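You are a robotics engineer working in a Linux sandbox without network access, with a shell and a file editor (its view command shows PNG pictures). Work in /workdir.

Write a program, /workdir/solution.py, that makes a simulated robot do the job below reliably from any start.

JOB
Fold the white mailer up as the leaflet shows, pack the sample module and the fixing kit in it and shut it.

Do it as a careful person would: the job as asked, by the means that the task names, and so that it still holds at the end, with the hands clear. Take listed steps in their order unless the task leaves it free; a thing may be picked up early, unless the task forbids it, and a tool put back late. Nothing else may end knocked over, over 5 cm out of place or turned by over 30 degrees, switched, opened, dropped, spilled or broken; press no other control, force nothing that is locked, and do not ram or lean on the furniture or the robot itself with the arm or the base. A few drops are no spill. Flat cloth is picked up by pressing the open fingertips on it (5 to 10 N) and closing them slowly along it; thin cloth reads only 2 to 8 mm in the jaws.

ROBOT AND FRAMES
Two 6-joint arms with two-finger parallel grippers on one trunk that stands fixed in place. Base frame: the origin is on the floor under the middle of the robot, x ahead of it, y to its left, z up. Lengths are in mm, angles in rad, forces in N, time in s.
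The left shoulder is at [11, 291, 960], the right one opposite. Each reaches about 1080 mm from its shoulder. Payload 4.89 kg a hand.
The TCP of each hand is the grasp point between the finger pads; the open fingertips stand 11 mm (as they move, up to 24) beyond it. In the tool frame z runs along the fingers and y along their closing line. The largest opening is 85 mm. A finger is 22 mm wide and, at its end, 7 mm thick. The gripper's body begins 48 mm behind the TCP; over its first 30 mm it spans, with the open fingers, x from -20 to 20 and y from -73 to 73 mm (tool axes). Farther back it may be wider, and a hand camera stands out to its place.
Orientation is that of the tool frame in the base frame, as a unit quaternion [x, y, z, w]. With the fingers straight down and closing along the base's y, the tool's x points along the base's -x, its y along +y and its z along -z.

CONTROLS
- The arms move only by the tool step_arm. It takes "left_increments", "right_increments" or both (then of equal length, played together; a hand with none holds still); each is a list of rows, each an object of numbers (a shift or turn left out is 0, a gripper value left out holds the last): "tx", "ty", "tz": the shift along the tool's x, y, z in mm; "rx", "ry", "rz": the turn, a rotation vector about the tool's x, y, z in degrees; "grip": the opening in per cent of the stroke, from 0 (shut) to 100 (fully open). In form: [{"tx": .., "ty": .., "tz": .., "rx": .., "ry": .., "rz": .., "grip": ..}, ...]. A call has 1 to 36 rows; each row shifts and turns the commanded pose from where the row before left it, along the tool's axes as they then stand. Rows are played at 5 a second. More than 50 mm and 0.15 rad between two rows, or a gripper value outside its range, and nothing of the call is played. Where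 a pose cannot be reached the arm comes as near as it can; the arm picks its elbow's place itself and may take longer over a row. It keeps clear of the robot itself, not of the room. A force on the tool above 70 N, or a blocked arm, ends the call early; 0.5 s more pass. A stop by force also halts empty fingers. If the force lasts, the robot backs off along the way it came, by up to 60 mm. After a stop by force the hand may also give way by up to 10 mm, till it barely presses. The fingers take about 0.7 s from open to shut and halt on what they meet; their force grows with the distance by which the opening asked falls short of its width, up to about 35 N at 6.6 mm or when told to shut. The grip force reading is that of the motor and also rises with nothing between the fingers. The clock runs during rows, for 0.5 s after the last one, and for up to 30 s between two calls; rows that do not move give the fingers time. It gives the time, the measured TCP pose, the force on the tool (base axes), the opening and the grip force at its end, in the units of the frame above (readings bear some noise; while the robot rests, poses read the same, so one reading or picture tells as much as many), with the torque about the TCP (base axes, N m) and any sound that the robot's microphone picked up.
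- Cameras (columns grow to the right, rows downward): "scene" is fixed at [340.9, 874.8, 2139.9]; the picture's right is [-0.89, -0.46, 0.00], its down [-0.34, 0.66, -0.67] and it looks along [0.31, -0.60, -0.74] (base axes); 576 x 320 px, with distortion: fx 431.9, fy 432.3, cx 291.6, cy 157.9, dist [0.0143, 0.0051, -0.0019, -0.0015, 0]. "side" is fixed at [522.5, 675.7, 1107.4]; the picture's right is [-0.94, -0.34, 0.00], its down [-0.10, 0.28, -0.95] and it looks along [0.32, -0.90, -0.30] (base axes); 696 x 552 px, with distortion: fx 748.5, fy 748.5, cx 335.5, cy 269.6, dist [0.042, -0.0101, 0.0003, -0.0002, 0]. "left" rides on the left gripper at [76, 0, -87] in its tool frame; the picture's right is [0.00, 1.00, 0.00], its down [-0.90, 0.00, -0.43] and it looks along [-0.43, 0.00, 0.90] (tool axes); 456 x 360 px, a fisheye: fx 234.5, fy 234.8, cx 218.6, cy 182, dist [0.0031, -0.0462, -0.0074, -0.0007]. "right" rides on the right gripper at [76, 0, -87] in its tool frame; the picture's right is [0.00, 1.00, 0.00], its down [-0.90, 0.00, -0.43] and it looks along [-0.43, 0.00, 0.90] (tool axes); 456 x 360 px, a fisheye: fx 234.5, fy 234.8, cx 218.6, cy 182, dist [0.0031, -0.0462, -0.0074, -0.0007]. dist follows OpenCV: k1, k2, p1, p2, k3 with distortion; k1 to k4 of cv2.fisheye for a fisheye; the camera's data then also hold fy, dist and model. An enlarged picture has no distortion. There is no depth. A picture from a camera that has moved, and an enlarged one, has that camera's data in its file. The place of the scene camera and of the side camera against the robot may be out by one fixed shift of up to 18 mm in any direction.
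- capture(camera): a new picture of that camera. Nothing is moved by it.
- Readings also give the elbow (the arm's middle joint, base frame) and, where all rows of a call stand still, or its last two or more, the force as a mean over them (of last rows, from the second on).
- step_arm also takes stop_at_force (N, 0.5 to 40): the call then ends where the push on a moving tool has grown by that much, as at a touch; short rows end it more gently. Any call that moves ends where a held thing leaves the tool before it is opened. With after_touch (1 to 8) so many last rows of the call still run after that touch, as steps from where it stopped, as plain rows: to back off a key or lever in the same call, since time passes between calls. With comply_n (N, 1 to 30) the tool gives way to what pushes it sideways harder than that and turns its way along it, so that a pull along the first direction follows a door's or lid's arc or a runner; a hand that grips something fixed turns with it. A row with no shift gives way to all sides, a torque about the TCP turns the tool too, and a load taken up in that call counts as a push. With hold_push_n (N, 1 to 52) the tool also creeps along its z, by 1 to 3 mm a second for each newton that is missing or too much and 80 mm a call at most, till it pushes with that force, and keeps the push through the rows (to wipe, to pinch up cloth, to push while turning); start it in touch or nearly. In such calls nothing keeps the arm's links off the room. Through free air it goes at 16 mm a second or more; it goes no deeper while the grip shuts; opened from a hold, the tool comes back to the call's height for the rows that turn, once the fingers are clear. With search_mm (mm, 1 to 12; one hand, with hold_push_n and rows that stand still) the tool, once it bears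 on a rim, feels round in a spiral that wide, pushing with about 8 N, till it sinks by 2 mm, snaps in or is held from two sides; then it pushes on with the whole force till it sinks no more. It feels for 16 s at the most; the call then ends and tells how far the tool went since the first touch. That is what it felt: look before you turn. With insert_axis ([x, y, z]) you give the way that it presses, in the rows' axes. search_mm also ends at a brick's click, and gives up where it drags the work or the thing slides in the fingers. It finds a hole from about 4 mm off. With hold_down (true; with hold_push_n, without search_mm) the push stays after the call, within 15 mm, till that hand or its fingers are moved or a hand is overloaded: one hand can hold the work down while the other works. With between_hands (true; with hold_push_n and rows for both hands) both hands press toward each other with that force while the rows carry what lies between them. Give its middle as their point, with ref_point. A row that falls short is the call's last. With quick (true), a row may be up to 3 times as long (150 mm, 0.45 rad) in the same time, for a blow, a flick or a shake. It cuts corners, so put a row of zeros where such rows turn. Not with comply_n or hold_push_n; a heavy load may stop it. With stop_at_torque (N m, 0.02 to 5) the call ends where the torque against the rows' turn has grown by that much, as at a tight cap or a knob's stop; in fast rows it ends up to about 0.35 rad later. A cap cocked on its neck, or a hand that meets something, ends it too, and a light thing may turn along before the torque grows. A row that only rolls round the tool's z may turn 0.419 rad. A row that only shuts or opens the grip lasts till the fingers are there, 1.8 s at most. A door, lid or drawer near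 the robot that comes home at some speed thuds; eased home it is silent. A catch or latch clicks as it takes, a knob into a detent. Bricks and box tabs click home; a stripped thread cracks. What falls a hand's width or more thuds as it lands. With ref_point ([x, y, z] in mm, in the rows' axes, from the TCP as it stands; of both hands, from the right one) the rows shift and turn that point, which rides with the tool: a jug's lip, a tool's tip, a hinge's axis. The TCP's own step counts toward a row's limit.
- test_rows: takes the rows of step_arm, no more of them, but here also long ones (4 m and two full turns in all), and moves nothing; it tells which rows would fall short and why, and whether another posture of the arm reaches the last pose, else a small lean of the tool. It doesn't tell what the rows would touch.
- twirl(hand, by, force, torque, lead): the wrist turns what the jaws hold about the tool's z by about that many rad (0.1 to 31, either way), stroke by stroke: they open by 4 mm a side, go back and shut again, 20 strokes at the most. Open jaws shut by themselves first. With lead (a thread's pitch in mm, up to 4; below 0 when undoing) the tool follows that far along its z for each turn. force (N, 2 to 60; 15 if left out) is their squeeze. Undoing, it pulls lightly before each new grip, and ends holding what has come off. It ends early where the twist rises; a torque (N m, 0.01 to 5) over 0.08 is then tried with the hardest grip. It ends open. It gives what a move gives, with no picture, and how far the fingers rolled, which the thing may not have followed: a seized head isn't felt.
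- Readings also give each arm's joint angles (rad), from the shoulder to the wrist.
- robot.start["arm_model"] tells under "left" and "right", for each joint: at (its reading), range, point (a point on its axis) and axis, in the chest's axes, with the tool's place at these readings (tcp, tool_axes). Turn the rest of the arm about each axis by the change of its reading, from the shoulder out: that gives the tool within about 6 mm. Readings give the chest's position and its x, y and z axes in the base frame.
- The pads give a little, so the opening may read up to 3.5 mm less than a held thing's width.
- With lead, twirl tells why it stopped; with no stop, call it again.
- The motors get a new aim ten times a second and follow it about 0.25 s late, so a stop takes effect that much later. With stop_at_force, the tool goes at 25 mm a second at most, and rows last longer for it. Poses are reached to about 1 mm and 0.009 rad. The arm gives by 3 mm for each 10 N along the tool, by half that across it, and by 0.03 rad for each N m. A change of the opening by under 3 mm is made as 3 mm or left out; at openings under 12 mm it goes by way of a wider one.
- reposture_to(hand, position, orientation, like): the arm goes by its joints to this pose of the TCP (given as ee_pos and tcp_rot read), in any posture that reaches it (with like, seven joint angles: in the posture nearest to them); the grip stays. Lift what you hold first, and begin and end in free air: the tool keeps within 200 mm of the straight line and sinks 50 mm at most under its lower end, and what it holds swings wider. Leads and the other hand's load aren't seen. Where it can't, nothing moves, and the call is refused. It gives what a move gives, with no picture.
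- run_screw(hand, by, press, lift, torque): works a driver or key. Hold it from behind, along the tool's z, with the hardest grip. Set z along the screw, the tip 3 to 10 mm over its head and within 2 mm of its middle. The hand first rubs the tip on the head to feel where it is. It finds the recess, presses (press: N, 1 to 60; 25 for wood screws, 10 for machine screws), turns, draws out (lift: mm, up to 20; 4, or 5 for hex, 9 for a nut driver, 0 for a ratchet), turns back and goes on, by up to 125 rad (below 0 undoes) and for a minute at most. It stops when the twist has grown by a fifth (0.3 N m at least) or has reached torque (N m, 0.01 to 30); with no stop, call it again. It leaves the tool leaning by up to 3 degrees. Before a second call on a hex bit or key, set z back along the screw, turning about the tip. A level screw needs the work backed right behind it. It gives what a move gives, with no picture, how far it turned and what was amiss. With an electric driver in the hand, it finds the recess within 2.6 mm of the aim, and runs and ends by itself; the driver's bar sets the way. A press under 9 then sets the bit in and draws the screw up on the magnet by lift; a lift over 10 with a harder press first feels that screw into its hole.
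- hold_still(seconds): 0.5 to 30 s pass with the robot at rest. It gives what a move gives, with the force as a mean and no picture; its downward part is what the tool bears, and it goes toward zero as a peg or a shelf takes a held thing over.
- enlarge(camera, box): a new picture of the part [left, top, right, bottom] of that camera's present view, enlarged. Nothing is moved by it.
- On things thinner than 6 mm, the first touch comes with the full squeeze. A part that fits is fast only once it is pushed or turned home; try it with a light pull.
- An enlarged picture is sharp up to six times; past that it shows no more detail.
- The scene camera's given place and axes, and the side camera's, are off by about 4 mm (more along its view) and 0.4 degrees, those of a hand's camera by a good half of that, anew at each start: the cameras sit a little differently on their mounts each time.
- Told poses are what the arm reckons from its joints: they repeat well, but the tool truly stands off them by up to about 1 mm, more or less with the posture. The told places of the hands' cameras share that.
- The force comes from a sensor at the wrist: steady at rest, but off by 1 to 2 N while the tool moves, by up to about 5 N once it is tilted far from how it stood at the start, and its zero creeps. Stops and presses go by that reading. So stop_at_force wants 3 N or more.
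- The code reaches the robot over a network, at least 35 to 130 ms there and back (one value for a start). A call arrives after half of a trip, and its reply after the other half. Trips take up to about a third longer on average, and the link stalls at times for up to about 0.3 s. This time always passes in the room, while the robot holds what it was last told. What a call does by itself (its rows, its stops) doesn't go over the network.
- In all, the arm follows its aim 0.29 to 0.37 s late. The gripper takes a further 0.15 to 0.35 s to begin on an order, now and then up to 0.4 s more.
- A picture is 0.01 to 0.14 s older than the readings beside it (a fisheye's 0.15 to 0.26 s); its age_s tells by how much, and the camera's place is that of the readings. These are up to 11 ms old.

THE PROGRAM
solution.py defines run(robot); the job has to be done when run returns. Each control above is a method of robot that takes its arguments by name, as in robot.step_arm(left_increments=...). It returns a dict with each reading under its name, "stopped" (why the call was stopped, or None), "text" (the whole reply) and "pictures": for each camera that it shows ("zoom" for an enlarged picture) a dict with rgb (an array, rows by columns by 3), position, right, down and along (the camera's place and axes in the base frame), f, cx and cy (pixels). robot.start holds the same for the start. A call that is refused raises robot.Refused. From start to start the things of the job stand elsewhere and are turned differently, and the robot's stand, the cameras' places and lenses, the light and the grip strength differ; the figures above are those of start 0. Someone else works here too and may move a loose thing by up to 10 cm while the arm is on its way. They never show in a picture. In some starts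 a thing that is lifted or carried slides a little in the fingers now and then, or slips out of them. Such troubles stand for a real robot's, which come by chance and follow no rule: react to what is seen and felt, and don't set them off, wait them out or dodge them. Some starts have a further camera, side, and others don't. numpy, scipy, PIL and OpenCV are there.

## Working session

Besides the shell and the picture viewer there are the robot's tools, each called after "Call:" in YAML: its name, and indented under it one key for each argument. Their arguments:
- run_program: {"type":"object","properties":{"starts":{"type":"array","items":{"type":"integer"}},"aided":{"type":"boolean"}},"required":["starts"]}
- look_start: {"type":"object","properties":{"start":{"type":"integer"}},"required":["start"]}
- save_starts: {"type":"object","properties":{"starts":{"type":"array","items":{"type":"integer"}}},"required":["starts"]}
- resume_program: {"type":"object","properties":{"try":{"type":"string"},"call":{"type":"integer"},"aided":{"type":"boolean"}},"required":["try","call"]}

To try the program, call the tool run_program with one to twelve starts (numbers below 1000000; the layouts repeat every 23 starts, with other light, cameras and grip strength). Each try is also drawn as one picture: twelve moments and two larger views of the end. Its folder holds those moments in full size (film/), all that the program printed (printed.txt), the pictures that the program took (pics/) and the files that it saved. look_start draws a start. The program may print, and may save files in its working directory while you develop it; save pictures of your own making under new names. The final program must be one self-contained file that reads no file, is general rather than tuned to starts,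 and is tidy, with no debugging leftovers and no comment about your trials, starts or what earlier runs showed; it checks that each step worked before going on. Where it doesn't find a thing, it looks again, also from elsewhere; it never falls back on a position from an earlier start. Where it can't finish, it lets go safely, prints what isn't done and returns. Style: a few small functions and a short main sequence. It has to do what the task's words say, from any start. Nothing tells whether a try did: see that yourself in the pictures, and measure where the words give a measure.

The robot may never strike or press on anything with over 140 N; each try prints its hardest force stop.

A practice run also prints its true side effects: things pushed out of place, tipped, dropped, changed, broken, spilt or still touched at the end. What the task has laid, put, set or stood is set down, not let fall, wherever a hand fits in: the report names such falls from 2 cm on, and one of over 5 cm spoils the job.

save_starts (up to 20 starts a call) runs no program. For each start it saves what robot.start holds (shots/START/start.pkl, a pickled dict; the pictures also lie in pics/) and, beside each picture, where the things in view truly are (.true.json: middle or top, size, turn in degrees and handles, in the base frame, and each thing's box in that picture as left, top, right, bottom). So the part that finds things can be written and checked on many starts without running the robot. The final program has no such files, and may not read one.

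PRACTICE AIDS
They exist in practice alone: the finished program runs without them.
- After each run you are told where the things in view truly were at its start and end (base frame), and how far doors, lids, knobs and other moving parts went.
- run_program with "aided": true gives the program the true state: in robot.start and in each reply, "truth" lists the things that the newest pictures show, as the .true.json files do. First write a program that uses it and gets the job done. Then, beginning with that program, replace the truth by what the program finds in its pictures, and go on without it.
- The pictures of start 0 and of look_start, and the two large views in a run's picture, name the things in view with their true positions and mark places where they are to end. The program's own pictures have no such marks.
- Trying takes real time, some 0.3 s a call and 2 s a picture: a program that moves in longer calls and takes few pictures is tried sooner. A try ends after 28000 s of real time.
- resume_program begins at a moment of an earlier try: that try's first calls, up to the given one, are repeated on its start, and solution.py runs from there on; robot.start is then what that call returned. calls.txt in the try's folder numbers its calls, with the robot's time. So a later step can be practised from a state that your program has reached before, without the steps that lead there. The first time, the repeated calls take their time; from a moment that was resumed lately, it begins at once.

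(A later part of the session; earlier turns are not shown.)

```bash
cd /workdir; ls; wc -l src/*.py; cat mk.sh
```

```text
exp
fake.py
ids.py
lib.py
log.txt
mk.sh
model.py
pics
runs
seg.sh
shots
solution.py
src
src_038
src_043
src_046
src_047
src_ok037
start0
tmp
  227 src/a_base.py
  214 src/b_see.py
  111 src/d_push.py
   74 src/dev.py
  314 src/e_fold.py
  123 src/f_pack.py
  109 src/g_lid.py
   61 src/h_main.py
 1233 total
#!/bin/bash
# mk.sh final | mk.sh FIRST LAST [run folder to take the state from]
cd /workdir
if [ "$1" = final ]; then cat src/[a-z]_*.py > solution.py
else cat src/[a-z]_*.py src/dev.py > solution.py
python3 - "$@" <<'P'
import sys, json
first, last = int(sys.argv[1]), int(sys.argv[2]); state = None
if len(sys.argv) > 3:
    src = open('solution.py').read(); import re
    names = re.findall(r'^    \("([^"]+)", \w+', src.split('STEPS = [')[1].split('\n]')[0], re.M)
    line = [l for l in open(f'runs/{sys.argv[3]}/log.txt') if l.startswith('STEP ' + names[first] + ' {')][0]
    state = json.loads(line[line.index('{'):]); print('resume at call', state['call'], names[first])
open('solution.py', 'a').write(f'def run(robot): run_steps(robot, {first}, {last}, {state!r})\n')
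P
fi
python3 -c "import ast;ast.parse(open('solution.py').read())"
```

```bash
cd /workdir; cat src/a_base.py src/b_see.py
```

```text
"""Folds the white mailer, packs the sample module and the fixing kit in it and shuts it.

The box's own frame has its origin under the middle of its floor, u to its right, v toward its lid and z up.
Lengths are in mm and angles in degrees.
"""
import re
from collections import namedtuple
from itertools import product

import cv2
import numpy as np
from scipy.ndimage import map_coordinates
from scipy.optimize import least_squares
from scipy.spatial.transform import Rotation

HANDS = ("left", "right")
OTHER = {"left": "right", "right": "left"}
SIDE = {"left": 1, "right": -1}
SHOULDERS = {"left": 60 + 420j, "right": 60 - 420j}  # first joints of the arms, as x + y * 1j
REACH = 885  # from there, with the fingers straight down
TABLE = 740  # height of the packing table
WORK_Y = -60  # where along the table the box is folded
UP = np.array([0.0, 0.0, 1.0])

# A pose of a hand: the point between its fingertips, its tool axes and its opening.
Pose = namedtuple("Pose", "tip axes width")


class Trouble(Exception):
    """A step did not work."""


def require(condition, complaint):
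    if not condition:
        raise Trouble(complaint)


# ---------------------------------------------------------------- geometry

def unit(vector):
    return np.asarray(vector, float) / np.linalg.norm(vector)


def cos(degrees):
    return np.cos(np.radians(degrees))


def sin(degrees):
    return np.sin(np.radians(degrees))


def wrap(degrees):
    return (degrees + 180) % 360 - 180


def finger_length(width):
    """How far the fingertips stand beyond the TCP at this opening."""
    return np.sqrt(57.5**2 - (width / 2 - 5.7) ** 2) - 33


def shifted(pose, by):
    return pose._replace(tip=pose.tip + by)


def drawn_back(pose, distance):
    return shifted(pose, -distance * pose.axes[:, 2])


def at_height(pose, height):
    return shifted(pose, (TABLE + height - pose.tip[2]) * UP)


class Frame:
    """A place, turned about the vertical by yaw and then about its own second axis by roll."""

    def __init__(self, origin, yaw, roll=0):
        self.origin, self.yaw = np.array(origin, float), wrap(yaw)
        self.axes = Rotation.from_euler("ZY", (yaw, roll), degrees=True).as_matrix()

    def points(self, local):
        return self.origin + np.array(local) @ self.axes.T

    def point(self, *local):
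        return self.points(local)

    def pose(self, tip, wrist, camera, width=0):
        """The fingertips at tip, the wrist and the camera in the given directions from them."""
        z = -unit(self.axes @ wrist)
        y = unit(np.cross(z, self.axes @ camera))
        return Pose(self.point(*tip), np.column_stack([np.cross(y, z), y, z]), width)

    def near(self, other, distance, turn):
        return np.linalg.norm(self.origin - other.origin) < distance and abs(wrap(self.yaw - other.yaw)) < turn


def upright(x, y, height, yaw=0, width=0):
    """The fingers straight down, so high above the table; the camera looks along yaw."""
    return Frame((x, y, TABLE), yaw).pose((0, 0, height), UP, (-1, 0, 0), width)


def lean_for(hand, point):
    """By what slope (x + y * 1j) a hand that points down has to lean toward its shoulder to reach the point."""
    inward = SHOULDERS[hand] - point
    return max(abs(inward) - REACH, 0) / 220 * inward / abs(inward)


def between(start, end, step, turn):
    """Poses on the straight way to end, at most step mm and turn degrees apart."""
    spin = Rotation.from_matrix(start.axes.T @ end.axes).as_rotvec()
    count = int(max(np.linalg.norm(end.tip - start.tip) / step, np.degrees(np.linalg.norm(spin)) / turn)) + 1
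    return [Pose(start.tip + part * (end.tip - start.tip), start.axes @ Rotation.from_rotvec(part * spin).as_matrix(),
                 start.width + part * (end.width - start.width)) for part in np.arange(1, count + 1) / count]


# ---------------------------------------------------------------- moving

def row_for(last, pose):
    """The row of step_arm that leads from the last pose to this one."""
    shift = drawn_back(pose, finger_length(pose.width)).tip - drawn_back(last, finger_length(last.width)).tip
    spin = Rotation.from_matrix(last.axes.T @ pose.axes).as_rotvec(degrees=True)
    row = dict(zip(("tx", "ty", "tz", "rx", "ry", "rz"), map(float, [*last.axes.T @ shift, *spin])))
    if pose.width != last.width:
        row["grip"] = float(np.clip(pose.width / 0.85, 0, 100))
    return row


class Bot:
    """Moves the hands through poses. Keeps the newest readings and what is known of the table and the box."""

    def __init__(self, robot):
        self.robot, self.reading = robot, robot.start
        self.aim = {hand: self.pose(hand) for hand in HANDS}
        self.camera_errors = np.zeros((2, 7))
        self.edge = 600  # x of the table's front edge; a rough figure till it has been seen
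        self.ends = None  # y of the table's two ends
        self.box = self.outline = self.holder = None  # the box's place, its present shape and the hand that has it
        self.clicked = self.lid_pushed = False

    def call(self, control, **arguments):
        try:
            reply = getattr(self.robot, control)(**arguments)
        except self.robot.Refused as refusal:
            raise Trouble(str(refusal)) from refusal
        if "left_ee_pos" in reply:
            self.reading = reply
        self.clicked |= "click" in reply["text"]
        return reply

    def wait(self, seconds):
        self.call("hold_still", seconds=seconds)

    def width(self, hand):
        return self.reading[hand + "_grip_width"]

    def force(self, hand):
        return np.array(self.reading[hand + "_ft_force"])

    def has_card(self, hand):
        return self.aim[hand].width == 0 and 1 < self.width(hand) < 5

    def pose(self, hand, width=None):
        """The measured pose, as it would be at the given opening."""
        width = min(85, self.width(hand)) if width is None else width
        axes = Rotation.from_quat(self.reading[hand + "_tcp_rot"]).as_matrix()
        return Pose(self.reading[hand + "_ee_pos"] + finger_length(width) * axes[:, 2], axes, width)

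    def play(self, paths, **options):
        """Plays one pose a row. Tells whether a touch that was asked for ended the call."""
        paths = {hand: path + path[-1:] * (max(map(len, paths.values())) - len(path)) for hand, path in paths.items()}
        while any(paths.values()):
            rows = {hand + "_increments": list(map(row_for, [self.aim[hand], *path], path[:36])) for hand, path in paths.items()}
            stopped = self.call("step_arm", **rows, **options)["stopped"]
            for hand, path in paths.items():
                self.follow(hand, path[:36][-1], stopped or "hold_push_n" in options)
            if not stopped:
                paths = {hand: path[36:] for hand, path in paths.items()}
            elif "as was asked" in stopped:
                return True
            elif "left the tool" in stopped and any("grip" in row for part in rows.values() for row in part):
                done = int(re.search(r"row (\d+)", stopped)[1])  # card that yields to closing fingers is not lost
                paths = {hand: self.path(hand, path[done:] or path[-1:]) for hand, path in paths.items()}
            else:
                raise Trouble(stopped)
        return False

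    def follow(self, hand, aim, interrupted):
        """Notes the hand's new aim: the measured pose where the robot has made it so, or where the free hand is off its aim."""
        now = self.pose(hand, aim.width)
        off = np.linalg.norm(now.tip - aim.tip) + 40 * np.linalg.norm(now.axes - aim.axes)
        adrift = off > 3.5 and np.linalg.norm(self.force(hand)) < (5 if off < 10 else 9)
        self.aim[hand] = now if interrupted or adrift else aim
        require(interrupted or off <= 20, f"the {hand} hand did not get to where it was sent")

    def path(self, hand, poses, step=38, turn=8):
        path = [self.aim[hand]]
        for pose in poses:
            path += between(path[-1], pose, step, turn)
        return path[1:]

    def move(self, hand, *poses, step=38, turn=8, **options):
        return self.play({hand: self.path(hand, poses, step, turn)}, **options)

    def move_both(self, poses):
        self.play({hand: self.path(hand, [pose]) for hand, pose in zip(HANDS, poses)})


# Where the hands look from: x from the table's edge, y outward from the work, height and inward turn.
LOOKOUTS = [(-70, 330, 290, 0), (110, 300, 260, 70), (-30, 200, 260, -20)]


def lookout(bot, hand, number=0, width=0):
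    x, y, height, turn = LOOKOUTS[number]
    return upright(bot.edge + x, WORK_Y + y * SIDE[hand], height, -turn * SIDE[hand], width)


def go_rest(bot, hand, *by_way_of):
    bot.move(hand, *by_way_of, lookout(bot, hand))


def withdraw(bot, hand):
    """Lets go of any card and takes the hand out of the work, the way that its fingers point."""
    pose = bot.aim[hand]
    if pose.tip[2] < TABLE + 250:
        pose = shifted(pose, 5 * UP)._replace(width=min(pose.width + 25, 85) if bot.width(hand) > 1 else 0)
        bot.move(hand, pose)
        bot.move(hand, drawn_back(pose, 100), at_height(drawn_back(pose, 100), 270))
    go_rest(bot, hand)


# ---------------------------------------------------------------- seeing

def colour_mask(rgb, colour):
    """Where the green mat shows, or a thing of the given colour together with the print on it."""
    red, green, blue = cv2.split(cv2.GaussianBlur(np.float32(rgb), (0, 0), 0.6))
    mask = np.uint8({"green": (red < 0.72 * green) & (blue < 1.15 * green) & (green - red > 15),
                     "orange": (red > 1.2 * green) & (blue < 0.75 * green) & (red - blue > 25),
                     "blue": (blue > 1.35 * green) & (blue > 1.8 * red) & (blue - green > 15)}[colour])
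    if colour != "green":
        joined = cv2.morphologyEx(mask, cv2.MORPH_CLOSE, np.ones((5, 5)))
        for contour in cv2.findContours(joined, cv2.RETR_EXTERNAL, cv2.CHAIN_APPROX_SIMPLE)[0]:
            cv2.fillConvexPoly(mask, cv2.convexHull(contour), 1)
    return mask


class View:
    """Where a hand's fisheye camera sees one colour.

    The error holds the camera's shift and turn on its mount, and by how many pixels its rims bleed.
    """

    def __init__(self, picture, colour, error, edge):
        self.camera, self.error, self.edge, self.eye = picture, error, edge, picture["position"]
        self.axes = np.column_stack([picture[axis] for axis in ("right", "down", "along")])
        mask = colour_mask(picture["rgb"], colour)
        inside, outside = (cv2.distanceTransform(part, cv2.DIST_L2, 5) for part in (mask, 1 - mask))
        self.from_rim = np.clip(inside - outside + 0.5 - mask, -99, 99)
        brightness = cv2.blur(picture["rgb"].max(2), (3, 3))
        self.dark = cv2.dilate(np.uint8((brightness < 0.3 * np.percentile(brightness, 90)) & (mask == 0)), np.ones((5, 5)))

    def project(self, points):
        """The rows and columns of these points of the room, and how many mm a pixel spans there."""
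        local = (points - self.eye) @ self.axes
        x, y, z = np.moveaxis(local + self.error[:3] + np.cross(self.error[3:6] / 600, local), -1, 0)
        radius = np.hypot(x, y) + 1e-9
        angle = np.arctan2(radius, z)
        scale = angle * np.polyval([*self.camera["dist"][::-1], 1], np.minimum(angle, 1.3) ** 2) / radius
        pixels = self.camera["cy"] - 0.5 + self.camera["fy"] * scale * y, self.camera["cx"] - 0.5 + self.camera["f"] * scale * x
        return pixels, np.hypot(radius, z) / self.camera["f"]

    def depth(self, points):
        """By how many mm the points appear inside the colour's rim (below 0: outside it)."""
        pixels, span = self.project(points)
        return (map_coordinates(self.from_rim, pixels, order=1, cval=-99) + self.error[6]) * span

    def is_blind(self, points):
        """Whether the points lie outside the picture or behind one of the black grippers."""
        return map_coordinates(self.dark, self.project(points)[0], order=0, cval=1) > 0

    def on_table(self, points):
        """The places of the table's plane that lie behind the points."""
        return self.eye + (points - self.eye) * (self.eye[2] - TABLE) / (self.eye[2] - points[..., 2:])


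def look(bot, hands=HANDS, colour="green"):
    bot.wait(0.5)
    return [View(bot.call("capture", camera=hand)["pictures"][hand], colour, bot.camera_errors[HANDS.index(hand)], bot.edge)
            for hand in hands]


def shows(views, points):
    """For each point, whether any view has its colour there. Where the mat shows, nothing is in the way."""
    return np.any([view.depth(points) > 0 for view in views], 0)


def dotted(corners, spacing=8):
    """Points along the line through the corners."""
    return np.vstack([np.linspace(start, end, int(np.linalg.norm(end - start) / spacing) + 1, endpoint=False)
                      for start, end in zip(corners, corners[1:])])


def flat_shape(line, *walls):
    """Card that lies on the table, given by the right half of its outline. Walls (v from, v to, height) hide some of it."""
    half = dotted(np.array([(u, v, 1.4) for u, v in line]))
    points = np.vstack([half, half * (-1, 1, 1)])

    def outline(view, place):
        u, v, z = np.linspace(points, (view.eye - place.origin) @ place.axes, 80).T
        return points[~np.any([(abs(u) < 148) & (near < v) & (v < far) & (z < top) for near, far, top in walls] + [z < 0], (0, 2))]
    return outline


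def block_shape(length, width, height):
    """A block, whose outline depends on where it is seen from."""
    corners = np.array([(u * length / 2, v * width / 2, z) for u in (-1, 1) for v in (-1, 1) for z in (0, height)])

    def outline(view, place):
        order = cv2.convexHull(np.float32(view.on_table(place.points(corners))[:, :2]), returnPoints=False)[:, 0]
        return dotted(corners[[*order, order[0]]], 4)
    return outline


FRONT_LINE = [(12, -118.5), (95, -118.5), (119, -114), (143.5, -100), (143.5, -56)]
SIDE_LINE = [(146, -55), (163, -55), (170, -51), (232.3, -48.3), (233.5, 0), (232.3, 48.3), (170, 51), (163, 55), (146, 55)]
LID_LINE = [(143.5, 56), (143.5, 100), (119, 114), (96, 119), (116, 133), (142.7, 166), (142.7, 197.5), (87, 217), (82.5, 224),
            (82.5, 262), (76, 276), (62, 282.5), (0, 282.5)]
FLAT = flat_shape(FRONT_LINE + SIDE_LINE + LID_LINE)
BACK_UP = flat_shape(FRONT_LINE + SIDE_LINE, (10, 75, 230))
ENDS_UP = flat_shape(SIDE_LINE, (25, 85, 230), (-72, -50, 66))


def tray_shape(view, place):
    points = block_shape(199, 111, 68)(view, place)
    return points[(points[:, 1] < 45) | (points[:, 2] < 55)]  # the lid rises from the rest


def sighted(view, shape, place):
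    """The points of the shape's outline that should show in the view against the mat."""
    points = shape(view, place)
    there = place.points(points)
    return points[(view.on_table(there)[:, 0] > view.edge + 10) & ~view.is_blind(there)]


def misfits(views, outlines, height, places):
    """How far the outlines' points appear off the colour's rim, for any number of places (x, y, yaw)."""
    x, y, yaw = np.moveaxis(np.asarray(places), -1, 0)[..., None]
    results = []
    for view, points in zip(views, outlines):
        u, v, z = points.T
        there = np.broadcast_arrays(x + u * cos(yaw) - v * sin(yaw), y + u * sin(yaw) + v * cos(yaw), height + z)
        results.append(view.depth(np.stack(there, -1)))
    return np.concatenate(results, -1)


def search(views, shape, place, reach, turn):
    """The place within reach and turn of this one where the shape's outline best follows the colour's rim."""
    for step, twist in ((15, 8), (6, 3), (2.5, 1)):
        outlines = [points[::len(points) // 60 + 1] for points in (sighted(view, shape, place) for view in views)]
        shifts, turns = np.arange(-reach, reach + 1, step), np.arange(-turn, turn + 0.1, twist)
        places = (*place.origin[:2], place.yaw) + np.stack(np.meshgrid(shifts, shifts, turns), -1).reshape(-1, 3)
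        costs = [np.minimum(abs(misfits(views, outlines, place.origin[2], part)), 1.5 * step).sum(-1)
                 for part in np.array_split(places, len(places) // 4000 + 1)]
        x, y, yaw = places[np.argmin(np.concatenate(costs))]
        place, reach, turn = Frame((x, y, place.origin[2]), yaw), 2 * step, 2 * twist
    return place


def refine(views, shape, place, tolerance=2.5, errors=np.zeros((0, 7))):
    """The best place near this one, and the share of the outline that fits. Given camera errors are corrected too."""
    outlines = [sighted(view, shape, place) for view in views]

    def residuals(values):
        errors[:] = values[3:].reshape(-1, 7)
        misses = misfits(views, outlines, place.origin[2], values[:3])
        return np.r_[misses / np.hypot(1, misses / tolerance), 2 * values[3:]]
    values = least_squares(residuals, np.r_[place.origin[:2], place.yaw, errors.ravel()]).x
    fitting = abs(residuals(values)[:sum(map(len, outlines))]) < 0.8 * tolerance
    return Frame((*values[:2], place.origin[2]), values[2]), fitting.sum() / max(len(fitting), 30)


def locate(views, shape, guesses, reach, turn, tolerance=2.5):
    """The best fit round any of the guesses, and its share. A very good fit ends the search."""
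    fits = []
    for guess in guesses:
        fits.append(refine(views, shape, search(views, shape, guess, reach, turn), tolerance))
        if fits[-1][1] > 0.85:
            break
    return max(fits, key=lambda fit: fit[1])


def table_map(views, xs, ys, height=0):
    """A picture from above, with a row for each x and a column for each y, of where the views' colour shows."""
    return np.uint8(shows(views, np.stack(np.meshgrid(xs, ys, TABLE + height, indexing="ij"), -1)[:, :, 0]))


def survey(bot):
    """Finds the table's edge and ends and the flat blank, and from the blank how the cameras sit on the hands."""
    views = []
    for number in range(len(LOOKOUTS))[::-1]:
        bot.move_both([lookout(bot, hand, number) for hand in HANDS])
        views += look(bot)
    xs, ys = np.arange(400, 1100, 2), np.arange(-1000, 700, 10)
    mat = table_map(views, xs, ys)
    columns = mat.sum(0) > 60
    require(columns.any(), "the table is not in view")
    bot.edge, bot.ends = np.median(xs[mat[:, columns].argmax(0)]), ys[columns][[0, -1]]
    bot.camera_errors[:] = 0
    guesses = [Frame((bot.edge + 200, WORK_Y - 140, TABLE), yaw) for yaw in range(0, 360, 24)]
    bot.box, share = locate(views, FLAT, guesses, 270, 8, tolerance=8)
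    for tolerance in (8, 4, 2.5):
        bot.box, share = refine(views, FLAT, bot.box, tolerance, bot.camera_errors)
    require(share > 0.65, "the flat blank was not found")
    bot.outline = FLAT


def find_box(bot):
    """Looks for the box from one lookout after the other. Gives the views in which it was found."""
    shifts = (0, 60, -60, 120, -120)
    for number in range(len(LOOKOUTS)):
        if number:
            bot.move_both([lookout(bot, hand, number) for hand in HANDS])
        views = look(bot)
        if number:
            bot.move_both([lookout(bot, hand) for hand in HANDS])
        turns = (0, 70, -70) if number else (0,)
        guesses = [Frame(bot.box.origin + (x, y, 0), bot.box.yaw + turn) for turn, x, y in product(turns, shifts, shifts)]
        place, share = locate(views, bot.outline, guesses, 30, 40)
        if share > 0.65:
            bot.box = place
            return views
    raise Trouble("the box was not found")


def confirm_box(bot, hand):
    """Checks with the resting hand's camera that the box is where it is taken to be."""
    place, share = refine(look(bot, [hand]), bot.outline, bot.box)
    require(share > 0.65 and place.near(bot.box, 10, 4), "the box has moved")


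def is_clear(views, box, points):
    """Whether the mat shows through most of these points of the box's frame."""
    return shows(views, box.points(points)).mean() > 0.6
```

```bash
cd /workdir; cat src/d_push.py src/e_fold.py
```

```text
# ---------------------------------------------------------------- sliding the flat blank

# Points of the blank as u + v * 1j: its centre of weight, its outermost corners, and its inner corners (nooks)
# with the way that each one opens.
WEIGHT, WEIGHT_SPREAD = 55j, 145
EXTREMES = np.array([235 + 50j, 235 - 50j, 143 - 110j, 143 + 197j, 75 + 282j])
EXTREMES = np.r_[EXTREMES, -EXTREMES.conj()]
NOOKS = [(155 + 66j, 45), (155 - 66j, -45), (128 + 122j, 5), (95 + 229j, 35)]
NOOKS += [(-place.conjugate(), 180 - way) for place, way in NOOKS]
CLEARED = {"left": WORK_Y + 290, "right": WORK_Y - 520}  # the stretch of the table that is cleared for the blank


def spun(degrees):
    return np.exp(1j * np.radians(degrees))


def can_draw(hand, track):
    """How far along the track the hand gets. Fingertips that are slid away from their shoulder dig into the mat."""
    distance = abs(track - SHOULDERS[hand])
    return np.logical_and.accumulate((distance[..., 1:] < REACH + 70) & (np.diff(distance) < 5), -1)


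def pushes(place, heading, edge):
    """Where pushing in each nook would take blanks at these places and headings, the finger's way, and the cost of it.

    The axes of the results are: blank, nook, direction of the push, length of the push.
    """
    nook, opening = (np.array(column)[:, None, None] for column in zip(*NOOKS))
    slant, length = np.linspace(-48, 48, 7)[:, None], np.arange(0, 330, 15)
    force, arm = -spun(opening + slant), nook - WEIGHT
    rate = (arm.conj() * force).imag / WEIGHT_SPREAD**2 + 1e-9
    turn = np.exp(1j * rate * length / abs(force + 1j * rate * arm))
    place, heading = np.reshape([place, heading], (2, -1, 1, 1, 1))
    weight = place + heading * (WEIGHT + force * (turn - 1) / (1j * rate))
    heading = heading * turn
    place = weight - heading * WEIGHT
    finger = place + heading * nook
    corners = place + heading * EXTREMES.reshape(-1, 1, 1, 1, 1)
    trespasses = (edge + 50 - weight.real, CLEARED["right"] - corners.imag.min(0), corners.imag.max(0) - CLEARED["left"],
                  np.minimum(corners.real - edge - 365, WORK_Y - 150 - corners.imag).max(0))  # the leaflet's corner of the table
    safe = np.all([depth <= np.maximum(depth[..., :1] + 2, 0) for depth in trespasses], 0) & (finger.real > edge + 25)
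    track = np.concatenate([(finger + 16 * heading * spun(opening))[..., :1], finger], -1)
    allowed = np.logical_and.accumulate(safe & np.any([can_draw(hand, track) for hand in HANDS], 0), -1)
    return place, heading, track, np.where(allowed & (length > 20), 1 + length / 500 + (slant / 100) ** 2, np.inf)


def lid_misfit(place, heading, edge, spare):
    """By how many mm the blank misses lying with a corner of its lid over the table's edge, with some to spare."""
    corner = (place + heading * (-np.sign(heading.real) * 41 + 255j)).real
    weight = (place + heading * WEIGHT).real
    slant = np.degrees(np.arctan2(heading.imag, abs(heading.real)))
    misses = (corner - edge + 12, edge + 15 - weight, 3 * (abs(slant - 25) - 20), (abs(place.imag - WORK_Y) - 185) / 4.5)
    return sum(np.maximum(miss + spare, 0) for miss in misses)


def plan_push(box, edge):
    """The first of a few pushes that bring the blank to the edge: the hand, its fingertips' way and the blank's."""
    places, headings, tracks, cost = pushes(complex(*box.origin[:2]), spun(box.yaw), edge)
    require(np.isfinite(cost).any(), "the blank is out of reach")
    place, heading, first, plans = places, headings, np.arange(cost.size).reshape(cost.shape), []
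    for _ in range(4):
        place, heading, first, cost = (np.broadcast_to(part, cost.shape)[np.isfinite(cost)] for part in (place, heading, first, cost))
        if not len(cost) or plans and cost.min() > min(plans)[0]:
            break
        misfit = lid_misfit(place, heading, edge, 25)
        total = cost + misfit / 40 + 3 * (lid_misfit(place, heading, edge, 6) > 0)
        plans.append((total.min(), first[total.argmin()]))
        order = np.argsort(cost + misfit / 300)
        cells = np.round([place.real / 30, place.imag / 40, np.angle(heading, deg=True) / 10]).T @ (1e6, 1e3, 1)
        kept = order[np.sort(np.unique(cells[order], return_index=True)[1])[:200]]
        place, heading, _, further = pushes(place[kept], heading[kept], edge)
        first, cost = first[kept].reshape(-1, 1, 1, 1), cost[kept].reshape(-1, 1, 1, 1) + further
    _, nook, slant, length = np.unravel_index(min(plans)[1], places.shape)
    track = tracks[0, nook, slant, :length + 2]
    hand = min(HANDS, key=lambda hand: (not can_draw(hand, track).all(), abs(track - SHOULDERS[hand]).max()))
    return hand, track, [Frame((place.real, place.imag, TABLE), np.angle(heading, deg=True))
                         for place, heading in zip(places[0, nook, slant], headings[0, nook, slant])]


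def push_along(bot, hand, track, places):
    """Draws the shut fingertips along the mat. They bear on it lightly, else they would climb onto the card."""
    lean = lean_for(hand, track[abs(track - SHOULDERS[hand]).argmax()])
    start, *poses = (Frame((point.real, point.imag, TABLE), 0).pose((0, 0, 11 * abs(lean)), (lean.real, lean.imag, 1), (-1, 0, 0))
                     for point in track)
    bot.move(hand, shifted(start, 120 * UP), shifted(start, 30 * UP))
    confirm_box(bot, OTHER[hand])
    bot.move(hand, shifted(start, 8 * UP))
    unloaded = bot.force(hand)[2]
    require(bot.move(hand, shifted(start, -8 * UP), step=2, stop_at_force=4), "the fingertips did not meet the mat")
    mat = bot.aim[hand].tip[2]
    height = mat - 2 - TABLE
    bot.move(hand, at_height(bot.aim[hand], height))
    for first in range(0, len(poses), 4):
        way, bot.box = [at_height(pose, height) for pose in poses[first:first + 4]], places[first]
        if bot.move(hand, *way, step=8, stop_at_force=20) or bot.pose(hand).tip[2] > mat + 2:
            break
        height += np.clip((bot.force(hand)[2] - unloaded - 6) / 3, -1, 1)
    bot.move(hand, shifted(bot.aim[hand], 10 * UP), step=5)
    go_rest(bot, hand, shifted(bot.aim[hand], 140 * UP))


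def slide_to_edge(bot):
    """Pushes the blank by its inner corners till a corner of its lid lies over the table's edge."""
    for _ in range(10):
        find_box(bot)
        if lid_misfit(complex(*bot.box.origin[:2]), spun(bot.box.yaw), bot.edge, 0) == 0:
            return
        push_along(bot, *plan_push(bot.box, bot.edge))
    raise Trouble("the blank could not be slid to the table's edge")


# ---------------------------------------------------------------- raising the back wall and the front wall

def edge_hand(box):
    """The hand on whose side the box has its nearer end."""
    return "right" if cos(box.yaw) < 0 else "left"


def hold_down(bot, hand, pose):
    """Presses the fingertips on the card at pose and leaves them pressing."""
    bot.move(hand, drawn_back(pose, 110), shifted(pose, 5 * UP))
    bot.play({hand: [bot.aim[hand]] * 7}, hold_push_n=20, hold_down=True, insert_axis=list(pose.axes.T @ -UP))
    require(bot.force(hand)[2] > 10, "the hand found nothing to hold down")


def let_up(bot, hand):
    pose = shifted(bot.aim[hand], 12 * UP)
    go_rest(bot, hand, pose, drawn_back(pose, 130))


def behind_wall(crease, along, angle, radius, slope):
    """The shut fingers against the outer face of a wall that is raised by angle, the hand rising at slope."""
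    gap = 1.4 + 11 * abs(cos(angle - slope))
    tip = (radius * cos(angle) + gap * sin(angle), along, 1.5 + radius * sin(angle) - gap * cos(angle))
    return crease.pose(tip, (cos(slope), 0, sin(slope)), (sin(slope), 0, -cos(slope)))


def sweep(crease, keys):
    """Poses along the arc through keys of (along, angle, radius, slope)."""
    poses = []
    for start, end in zip(keys, keys[1:]):
        count = int(max(abs(end[1] - start[1]) / 6, abs(end[2] - start[2]) / 16)) + 1
        poses += [behind_wall(crease, *key) for key in np.linspace(start, end, count + 1)[1:]]
    return poses


def scoop(bot, hand, crease, under, length):
    """Brings the fingertips from above round the end of an overhanging flap to the pose under it."""
    outside = shifted(under, crease.axes[:, 0] * (length + 25 - (under.tip - crease.origin) @ crease.axes[:, 0]))
    bot.move(hand, shifted(outside, 130 * UP), outside)
    require(not bot.move(hand, under, step=15, stop_at_force=15), "the fingertips did not get under the card")


def raise_back_wall(bot):
    """Lifts the lid by its overhanging corner and bends the back wall far over, so that it springs back upright."""
    if bot.outline is FLAT:
        slide_to_edge(bot)
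    else:
        find_box(bot)
    box = bot.box
    hand = edge_hand(box)
    crease, side = Frame(box.point(0, 54, 0), box.yaw + 90), SIDE[hand]
    keys = [(55 * side, -3, 205, 26), (55 * side, 45, 205, 26), (35 * side, 75, 100, 40), (10 * side, 126, 100, 88),
            (10 * side, 132, 52, 88), (10 * side, 155, 52, 88), (10 * side, 169, 52, 88),
            (10 * side, 120, 52, 82), (10 * side, 70, 52, 35)]
    hold_down(bot, OTHER[hand], box.pose((0, -30, 9.6), (0, -sin(38), cos(38)), (0, -1, 0)))
    confirm_box(bot, hand)
    scoop(bot, hand, crease, behind_wall(crease, *keys[0]), 229)
    bot.outline = BACK_UP
    bot.move(hand, *sweep(crease, keys[:4]))
    let_up(bot, OTHER[hand])
    for stage, seconds in ((keys[3:6], 3), (keys[5:7], 5)):  # the crease needs time to yield
        bot.move(hand, *sweep(crease, stage))
        bot.wait(seconds)
    bot.move(hand, *sweep(crease, keys[6:]))
    go_rest(bot, hand, drawn_back(bot.aim[hand], 120))
    views = find_box(bot)
    require(is_clear(views, bot.box, [(75 * side, v, 0) for v in (95, 110, 125)]), "the back wall does not stand")


def lid_hold(box, hand, behind=50, width=0):
    return box.pose((0, behind, 190), UP, (-SIDE[hand], 0, 0), width)


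def carry_by_lid(bot, hand, goal):
    """Takes the upright lid by its faces and sets the box down at goal. Its place is noted on the way, should it slip."""
    start, opened = bot.box, lid_hold(bot.box, hand, 15, 85)
    bot.move(hand, at_height(opened, 290), at_height(opened, 250))
    confirm_box(bot, OTHER[hand])
    require(not bot.move(hand, at_height(opened, 180), stop_at_force=6), "the fingers came down on the lid")
    bot.move(hand, lid_hold(start, hand), step=8)
    require(bot.has_card(hand), "the lid is not between the fingers")
    for part in np.linspace(0, 1, 4):
        bot.box = Frame(start.origin + part * (goal.origin - start.origin), start.yaw + part * wrap(goal.yaw - start.yaw))
        bot.move(hand, shifted(lid_hold(bot.box, hand), 35 * UP))
    bot.move(hand, shifted(lid_hold(goal, hand), 3 * UP), stop_at_force=3)
    bot.move(hand, bot.aim[hand]._replace(width=85))
    go_rest(bot, hand, at_height(bot.aim[hand], 290))


def raise_front_wall(bot):
    """Turns the box till one end of its front wall lies over the table's edge, and bends that wall far over."""
    find_box(bot)
    hand = edge_hand(bot.box)
    side = SIDE[hand]
    goal = Frame((bot.edge + 70, WORK_Y, TABLE), -90 + 25 * side)
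    for _ in range(2):
        if not bot.box.near(goal, 14, 6):
            carry_by_lid(bot, hand, goal)
            find_box(bot)
    box = bot.box
    require(box.near(goal, 14, 6), "the front wall does not lie over the table's edge")
    crease = Frame(box.point(0, -54, 0), box.yaw - 90)
    keys = [(-55 * side, -10, 48, 30), (-55 * side, 70, 50, 30), (-55 * side, 124, 50, 55), (-45 * side, 152, 50, 72),
            (-45 * side, 120, 50, 60), (-45 * side, 65, 50, 35)]
    hold_down(bot, OTHER[hand], box.pose((55 * side, 27, 8), (1.1 * side, -0.1, 1), (0, -1, 0)))
    confirm_box(bot, hand)
    scoop(bot, hand, crease, behind_wall(crease, *keys[0]), 65)
    bot.outline = ENDS_UP
    bot.move(hand, *sweep(crease, keys[:4]))
    bot.wait(4)
    bot.move(hand, *sweep(crease, keys[3:]))
    bot.move(hand, drawn_back(bot.aim[hand], 60))
    let_up(bot, OTHER[hand])
    go_rest(bot, hand)
    views = find_box(bot)
    require(is_clear(views, bot.box, [(u * side, -95, 0) for u in (70, 90, 110)]), "the front wall does not stand")


# ---------------------------------------------------------------- folding the sides, while one hand has the front wall

def from_side(box, hand, tip, slope, width=0, swing=0):
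    """The hand at its own side of the box, rising at slope. The first figure of tip counts outward from the middle."""
    side = -SIDE[hand]
    wrist = (side * cos(slope) * cos(swing), cos(slope) * sin(swing), sin(slope))
    return box.pose((side * tip[0], *tip[1:]), wrist, (side * sin(swing), -cos(swing), 0), width)


def beside(box, hand):
    return from_side(box, hand, (215, -60, 170), 45)


def on_side(hand, points):
    """Points of the box's frame at this hand's side."""
    return np.multiply(points, (-SIDE[hand], 1, 1))


def front_hold(box, hand, width=0, lean=15):
    """Where a hand takes the front wall by its faces, away from the other hand's side."""
    along = np.array((0, -sin(lean), cos(lean)))
    return box.pose((-45 * SIDE[hand], -54, 1.5) + 14 * along, along - (0.2 * SIDE[hand], 0, 0), (-SIDE[hand], 0, 0), width)


def take_front_wall(bot, hand, lean=15):
    opened = drawn_back(front_hold(bot.box, hand, 60, lean), 7)
    bot.move(hand, shifted(drawn_back(opened, 80), 110 * UP), drawn_back(opened, 80), drawn_back(opened, 55))
    require(not bot.move(hand, opened, stop_at_force=8), "the fingers came down on the front wall")
    bot.move(hand, front_hold(bot.box, hand, 0, lean))
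    require(bot.has_card(hand), "the front wall is not between the fingers")


def lower_box(bot):
    """Sets the lifted box down on its place. If it touches early, it has slid in the fingers, which then take it anew."""
    if bot.move(bot.holder, front_hold(bot.box, bot.holder), turn=4, stop_at_force=6):
        regrip(bot)


def regrip(bot):
    hand = bot.holder
    bot.move(hand, drawn_back(bot.aim[hand]._replace(width=20), 2))
    bot.move(hand, drawn_back(front_hold(bot.box, hand, 20), 3), turn=4)
    bot.move(hand, front_hold(bot.box, hand))
    require(bot.has_card(hand), "the front wall is not between the fingers")


def let_go(bot, then):
    """The hand that has the box opens, draws back and goes on to that pose."""
    hand, bot.holder = bot.holder, None
    bot.move(hand, drawn_back(bot.aim[hand]._replace(width=44), 3))
    bot.move(hand, drawn_back(bot.aim[hand], 90), then)


def free_hands(bot):
    """Brings both hands to rest."""
    if bot.holder:
        let_go(bot, lookout(bot, bot.holder))
    bot.move_both([lookout(bot, hand) for hand in HANDS])


def bring_to_workplace(bot):
    """Takes the box by its front wall and sets it square before the robot."""
    free_hands(bot)
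    find_box(bot)
    take_front_wall(bot, "left")
    bot.box = Frame((bot.edge + 115, WORK_Y, TABLE), -90)
    bot.move("left", shifted(bot.aim["left"], 6 * UP), shifted(front_hold(bot.box, "left"), 6 * UP), step=20, turn=5)
    bot.holder = "left"
    lower_box(bot)
    confirm_box(bot, "right")


def hold_for(bot, hand, lean=15):
    """Has the other hand hold the front wall, so that this one is free for its own side."""
    holder = OTHER[hand]
    if bot.holder == holder:
        bot.move(holder, front_hold(bot.box, holder, 0, lean), turn=4)
    else:
        take_front_wall(bot, holder, lean)
        if bot.holder:
            let_go(bot, shifted(beside(bot.box, hand), 40 * UP))
        bot.holder = holder
    bot.move(hand, beside(bot.box, hand))


def along_lid(angle):
    """The direction so many degrees forward of upright."""
    return np.array((0, -sin(angle), cos(angle)))


def wing_hold(box, wall, lid, width=0):
    """Where the right hand takes the lid's wing by its faces, with the back wall and the lid at these angles."""
    along = along_lid(lid)
    return box.pose((112, 54, 1.5) + 65 * along_lid(wall) + 62 * along, (1, 0, 0) + 0.2 * along, along, width)


def lean_lid_back(bot, lid):
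    """Stands the back wall upright and bends the lid, which now leans by about lid, back out of the way."""
    hold_for(bot, "right")
    opened = wing_hold(bot.box, -8, lid, 85)
    bot.move("right", shifted(drawn_back(opened, 110), 40 * UP), drawn_back(opened, 50))
    require(not bot.move("right", opened, stop_at_force=6), "the fingers ran into the lid's wing")
    bot.move("right", opened._replace(width=0))
    require(bot.has_card("right"), "the lid's wing is not between the fingers")
    bot.move("right", wing_hold(bot.box, 2, -45), step=10, turn=4)
    bot.wait(2)
    bot.move("right", wing_hold(bot.box, 2, -15), step=10, turn=5)
    opened = wing_hold(bot.box, -3, -18, 60)
    bot.move("right", opened, drawn_back(opened, 50), shifted(drawn_back(opened, 110), 40 * UP), beside(bot.box, "right"))


def fold_round(bot, hand, crease, end, gap, seconds=0):
    """Pushes a flap with an upright crease round onto its panel, so that it springs back square.

    The panel is at the front (end -1) or the back (end 1). The fingertips stop gap short of it.
    """
    track = [(75, -52, 0), (34, -52, 0), (34, -5, 0), (26, 15, 0), (12, 28, 3), (-5, 33, 6), (-22, 32, 9), (-30, gap + 5, 10),
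             (-34, gap, 10), (-25, gap + 10, 10), (-5, 37, 6), (25, 39, 0), (75, 39, 0)]
    poses = [from_side(bot.box, hand, np.add(crease, (out, -end * inward, 0)), 32, swing=-end * swing) for out, inward, swing in track]
    bot.move(hand, poses[0])
    bot.move(hand, *poses[1:9], *[poses[8]] * round(5 * seconds), step=12)
    bot.move(hand, *poses[9:], step=20)


def fold_ears(bot, hand):
    hold_for(bot, hand)
    for end in (-1, 1):
        fold_round(bot, hand, (95, 59 * end, 22), end, 17.5)
    bot.move(hand, from_side(bot.box, hand, (185, 70, 100), 45))
    views = look(bot, [hand])
    for end in (-1, 1):
        require(is_clear(views, bot.box, on_side(hand, [(u, 60 * end, 40) for u in (122, 128, 134)])), "an ear still sticks out")
    bot.move(hand, beside(bot.box, hand))


def leading_finger(box, hand, out, along, height, slope, width):
    """The hand with the inner face of its inner finger's tip at a place measured from the side wall's foot."""
    return from_side(box, hand, (98 + out + width / 2 * sin(slope), along, height - width / 2 * cos(slope)), slope, width)


def raise_side_wall(bot, hand):
    """The other hand tips the box, so that this one gets under its side wall and bends it up."""
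    hold_for(bot, hand)
    box, holder, side = bot.box, OTHER[hand], SIDE[hand]
    tipped = Frame(box.point(3 * side, 0, 32), box.yaw, 11 * side)
    under = [(155, 14), (112, 14)]
    up = [(108, 32), (96, 58), (76, 83), (50, 99), (22, 107), (-6, 108), (12, 80), (14, 50)]
    away = [(25, 70), (80, 65), (105, 48), (160, 55)]
    under, up, away = ([leading_finger(box, hand, out, -15, height, 40, 0) for out, height in keys] for keys in (under, up, away))
    bot.move(hand, shifted(under[0], 40 * UP), under[0])
    bot.move(holder, front_hold(tipped, holder), turn=4)
    blocked = bot.move(hand, under[1], stop_at_force=4)
    if blocked:
        bot.move(hand, under[0])
    lower_box(bot)
    require(not blocked, "the fingers did not get under the side wall")
    bot.move(hand, *up, step=14)
    upright_wall = leading_finger(box, hand, 0.8, -15, 50, 40, 0)
    touched = bot.move(hand, shifted(upright_wall, 12 * side * box.axes[:, 0]), step=2, stop_at_force=4)
    offset = (bot.aim[hand].tip - upright_wall.tip) @ box.axes[:, 0]
    bot.move(hand, *away, beside(box, hand), step=30)
    risen = is_clear(look(bot, [hand]), box, on_side(hand, [(215, v, 0) for v in (-35, -20, -5)]))
    require(touched and risen, "the side wall has not risen")
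    if abs(offset) > 2.2:
        bot.box = Frame(box.point(offset, 0, 0), box.yaw)
        regrip(bot)


def roll_side_wall(bot, hand):
    """Rolls the inner wall over the ears, pinches it to the outer wall and presses its tabs into their slots."""
    hold_for(bot, hand, lean=0)
    box = bot.box
    lift = [(150, -15, 55, 40, 0), (100, -15, 55, 40, 0), (75, -15, 82, 40, 0), (50, -15, 98, 40, 24), (25, -15, 107, 40, 48)]
    over = [(5, -10, 110, 45, 48), (-18, -5, 105, 55, 48), (-36, -5, 92, 65, 48)]
    down = [(-43, -5, 72, 75, 48), (-44, -5, 55, 85, 48), (-43, -5, 36, 90, 48)]
    lift, over, down = ([leading_finger(box, hand, *key) for key in keys] for keys in (lift, over, down))
    bot.move(hand, lift[0])
    bot.move(hand, *lift[1:], step=14)
    bot.move(hand, *over, step=10)
    bot.move(hand, *down, step=8)
    bot.move(hand, leading_finger(box, hand, -28, -5, 15, 90, 31), step=4)
    bot.move(hand, leading_finger(box, hand, -14, -5, 19, 90, 17), step=3)
    bot.move(hand, from_side(box, hand, (95, -5, 22), 90, 12), step=1)
    bot.move(hand, from_side(box, hand, (95, -5, 22), 90, 7))
    bot.move(hand, from_side(box, hand, (95, -5, 17), 90, 7), step=1)
    bot.move(hand, from_side(box, hand, (93, -5, 22), 90, 30))
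    ridge = from_side(box, hand, (93, -5, 70), 90)
    bot.move(hand, at_height(bot.aim[hand], 95))
    bot.move(hand, at_height(ridge, 95))
    require(not bot.move(hand, at_height(ridge, 72), stop_at_force=10), "the inner wall has not stayed down")
    bot.play({hand: [ridge] * 20}, hold_push_n=22)
    bot.move(hand, at_height(ridge, 150))
    require(bot.clicked, "the side wall's tabs did not click home")
    bot.clicked, bot.outline = False, tray_shape
```

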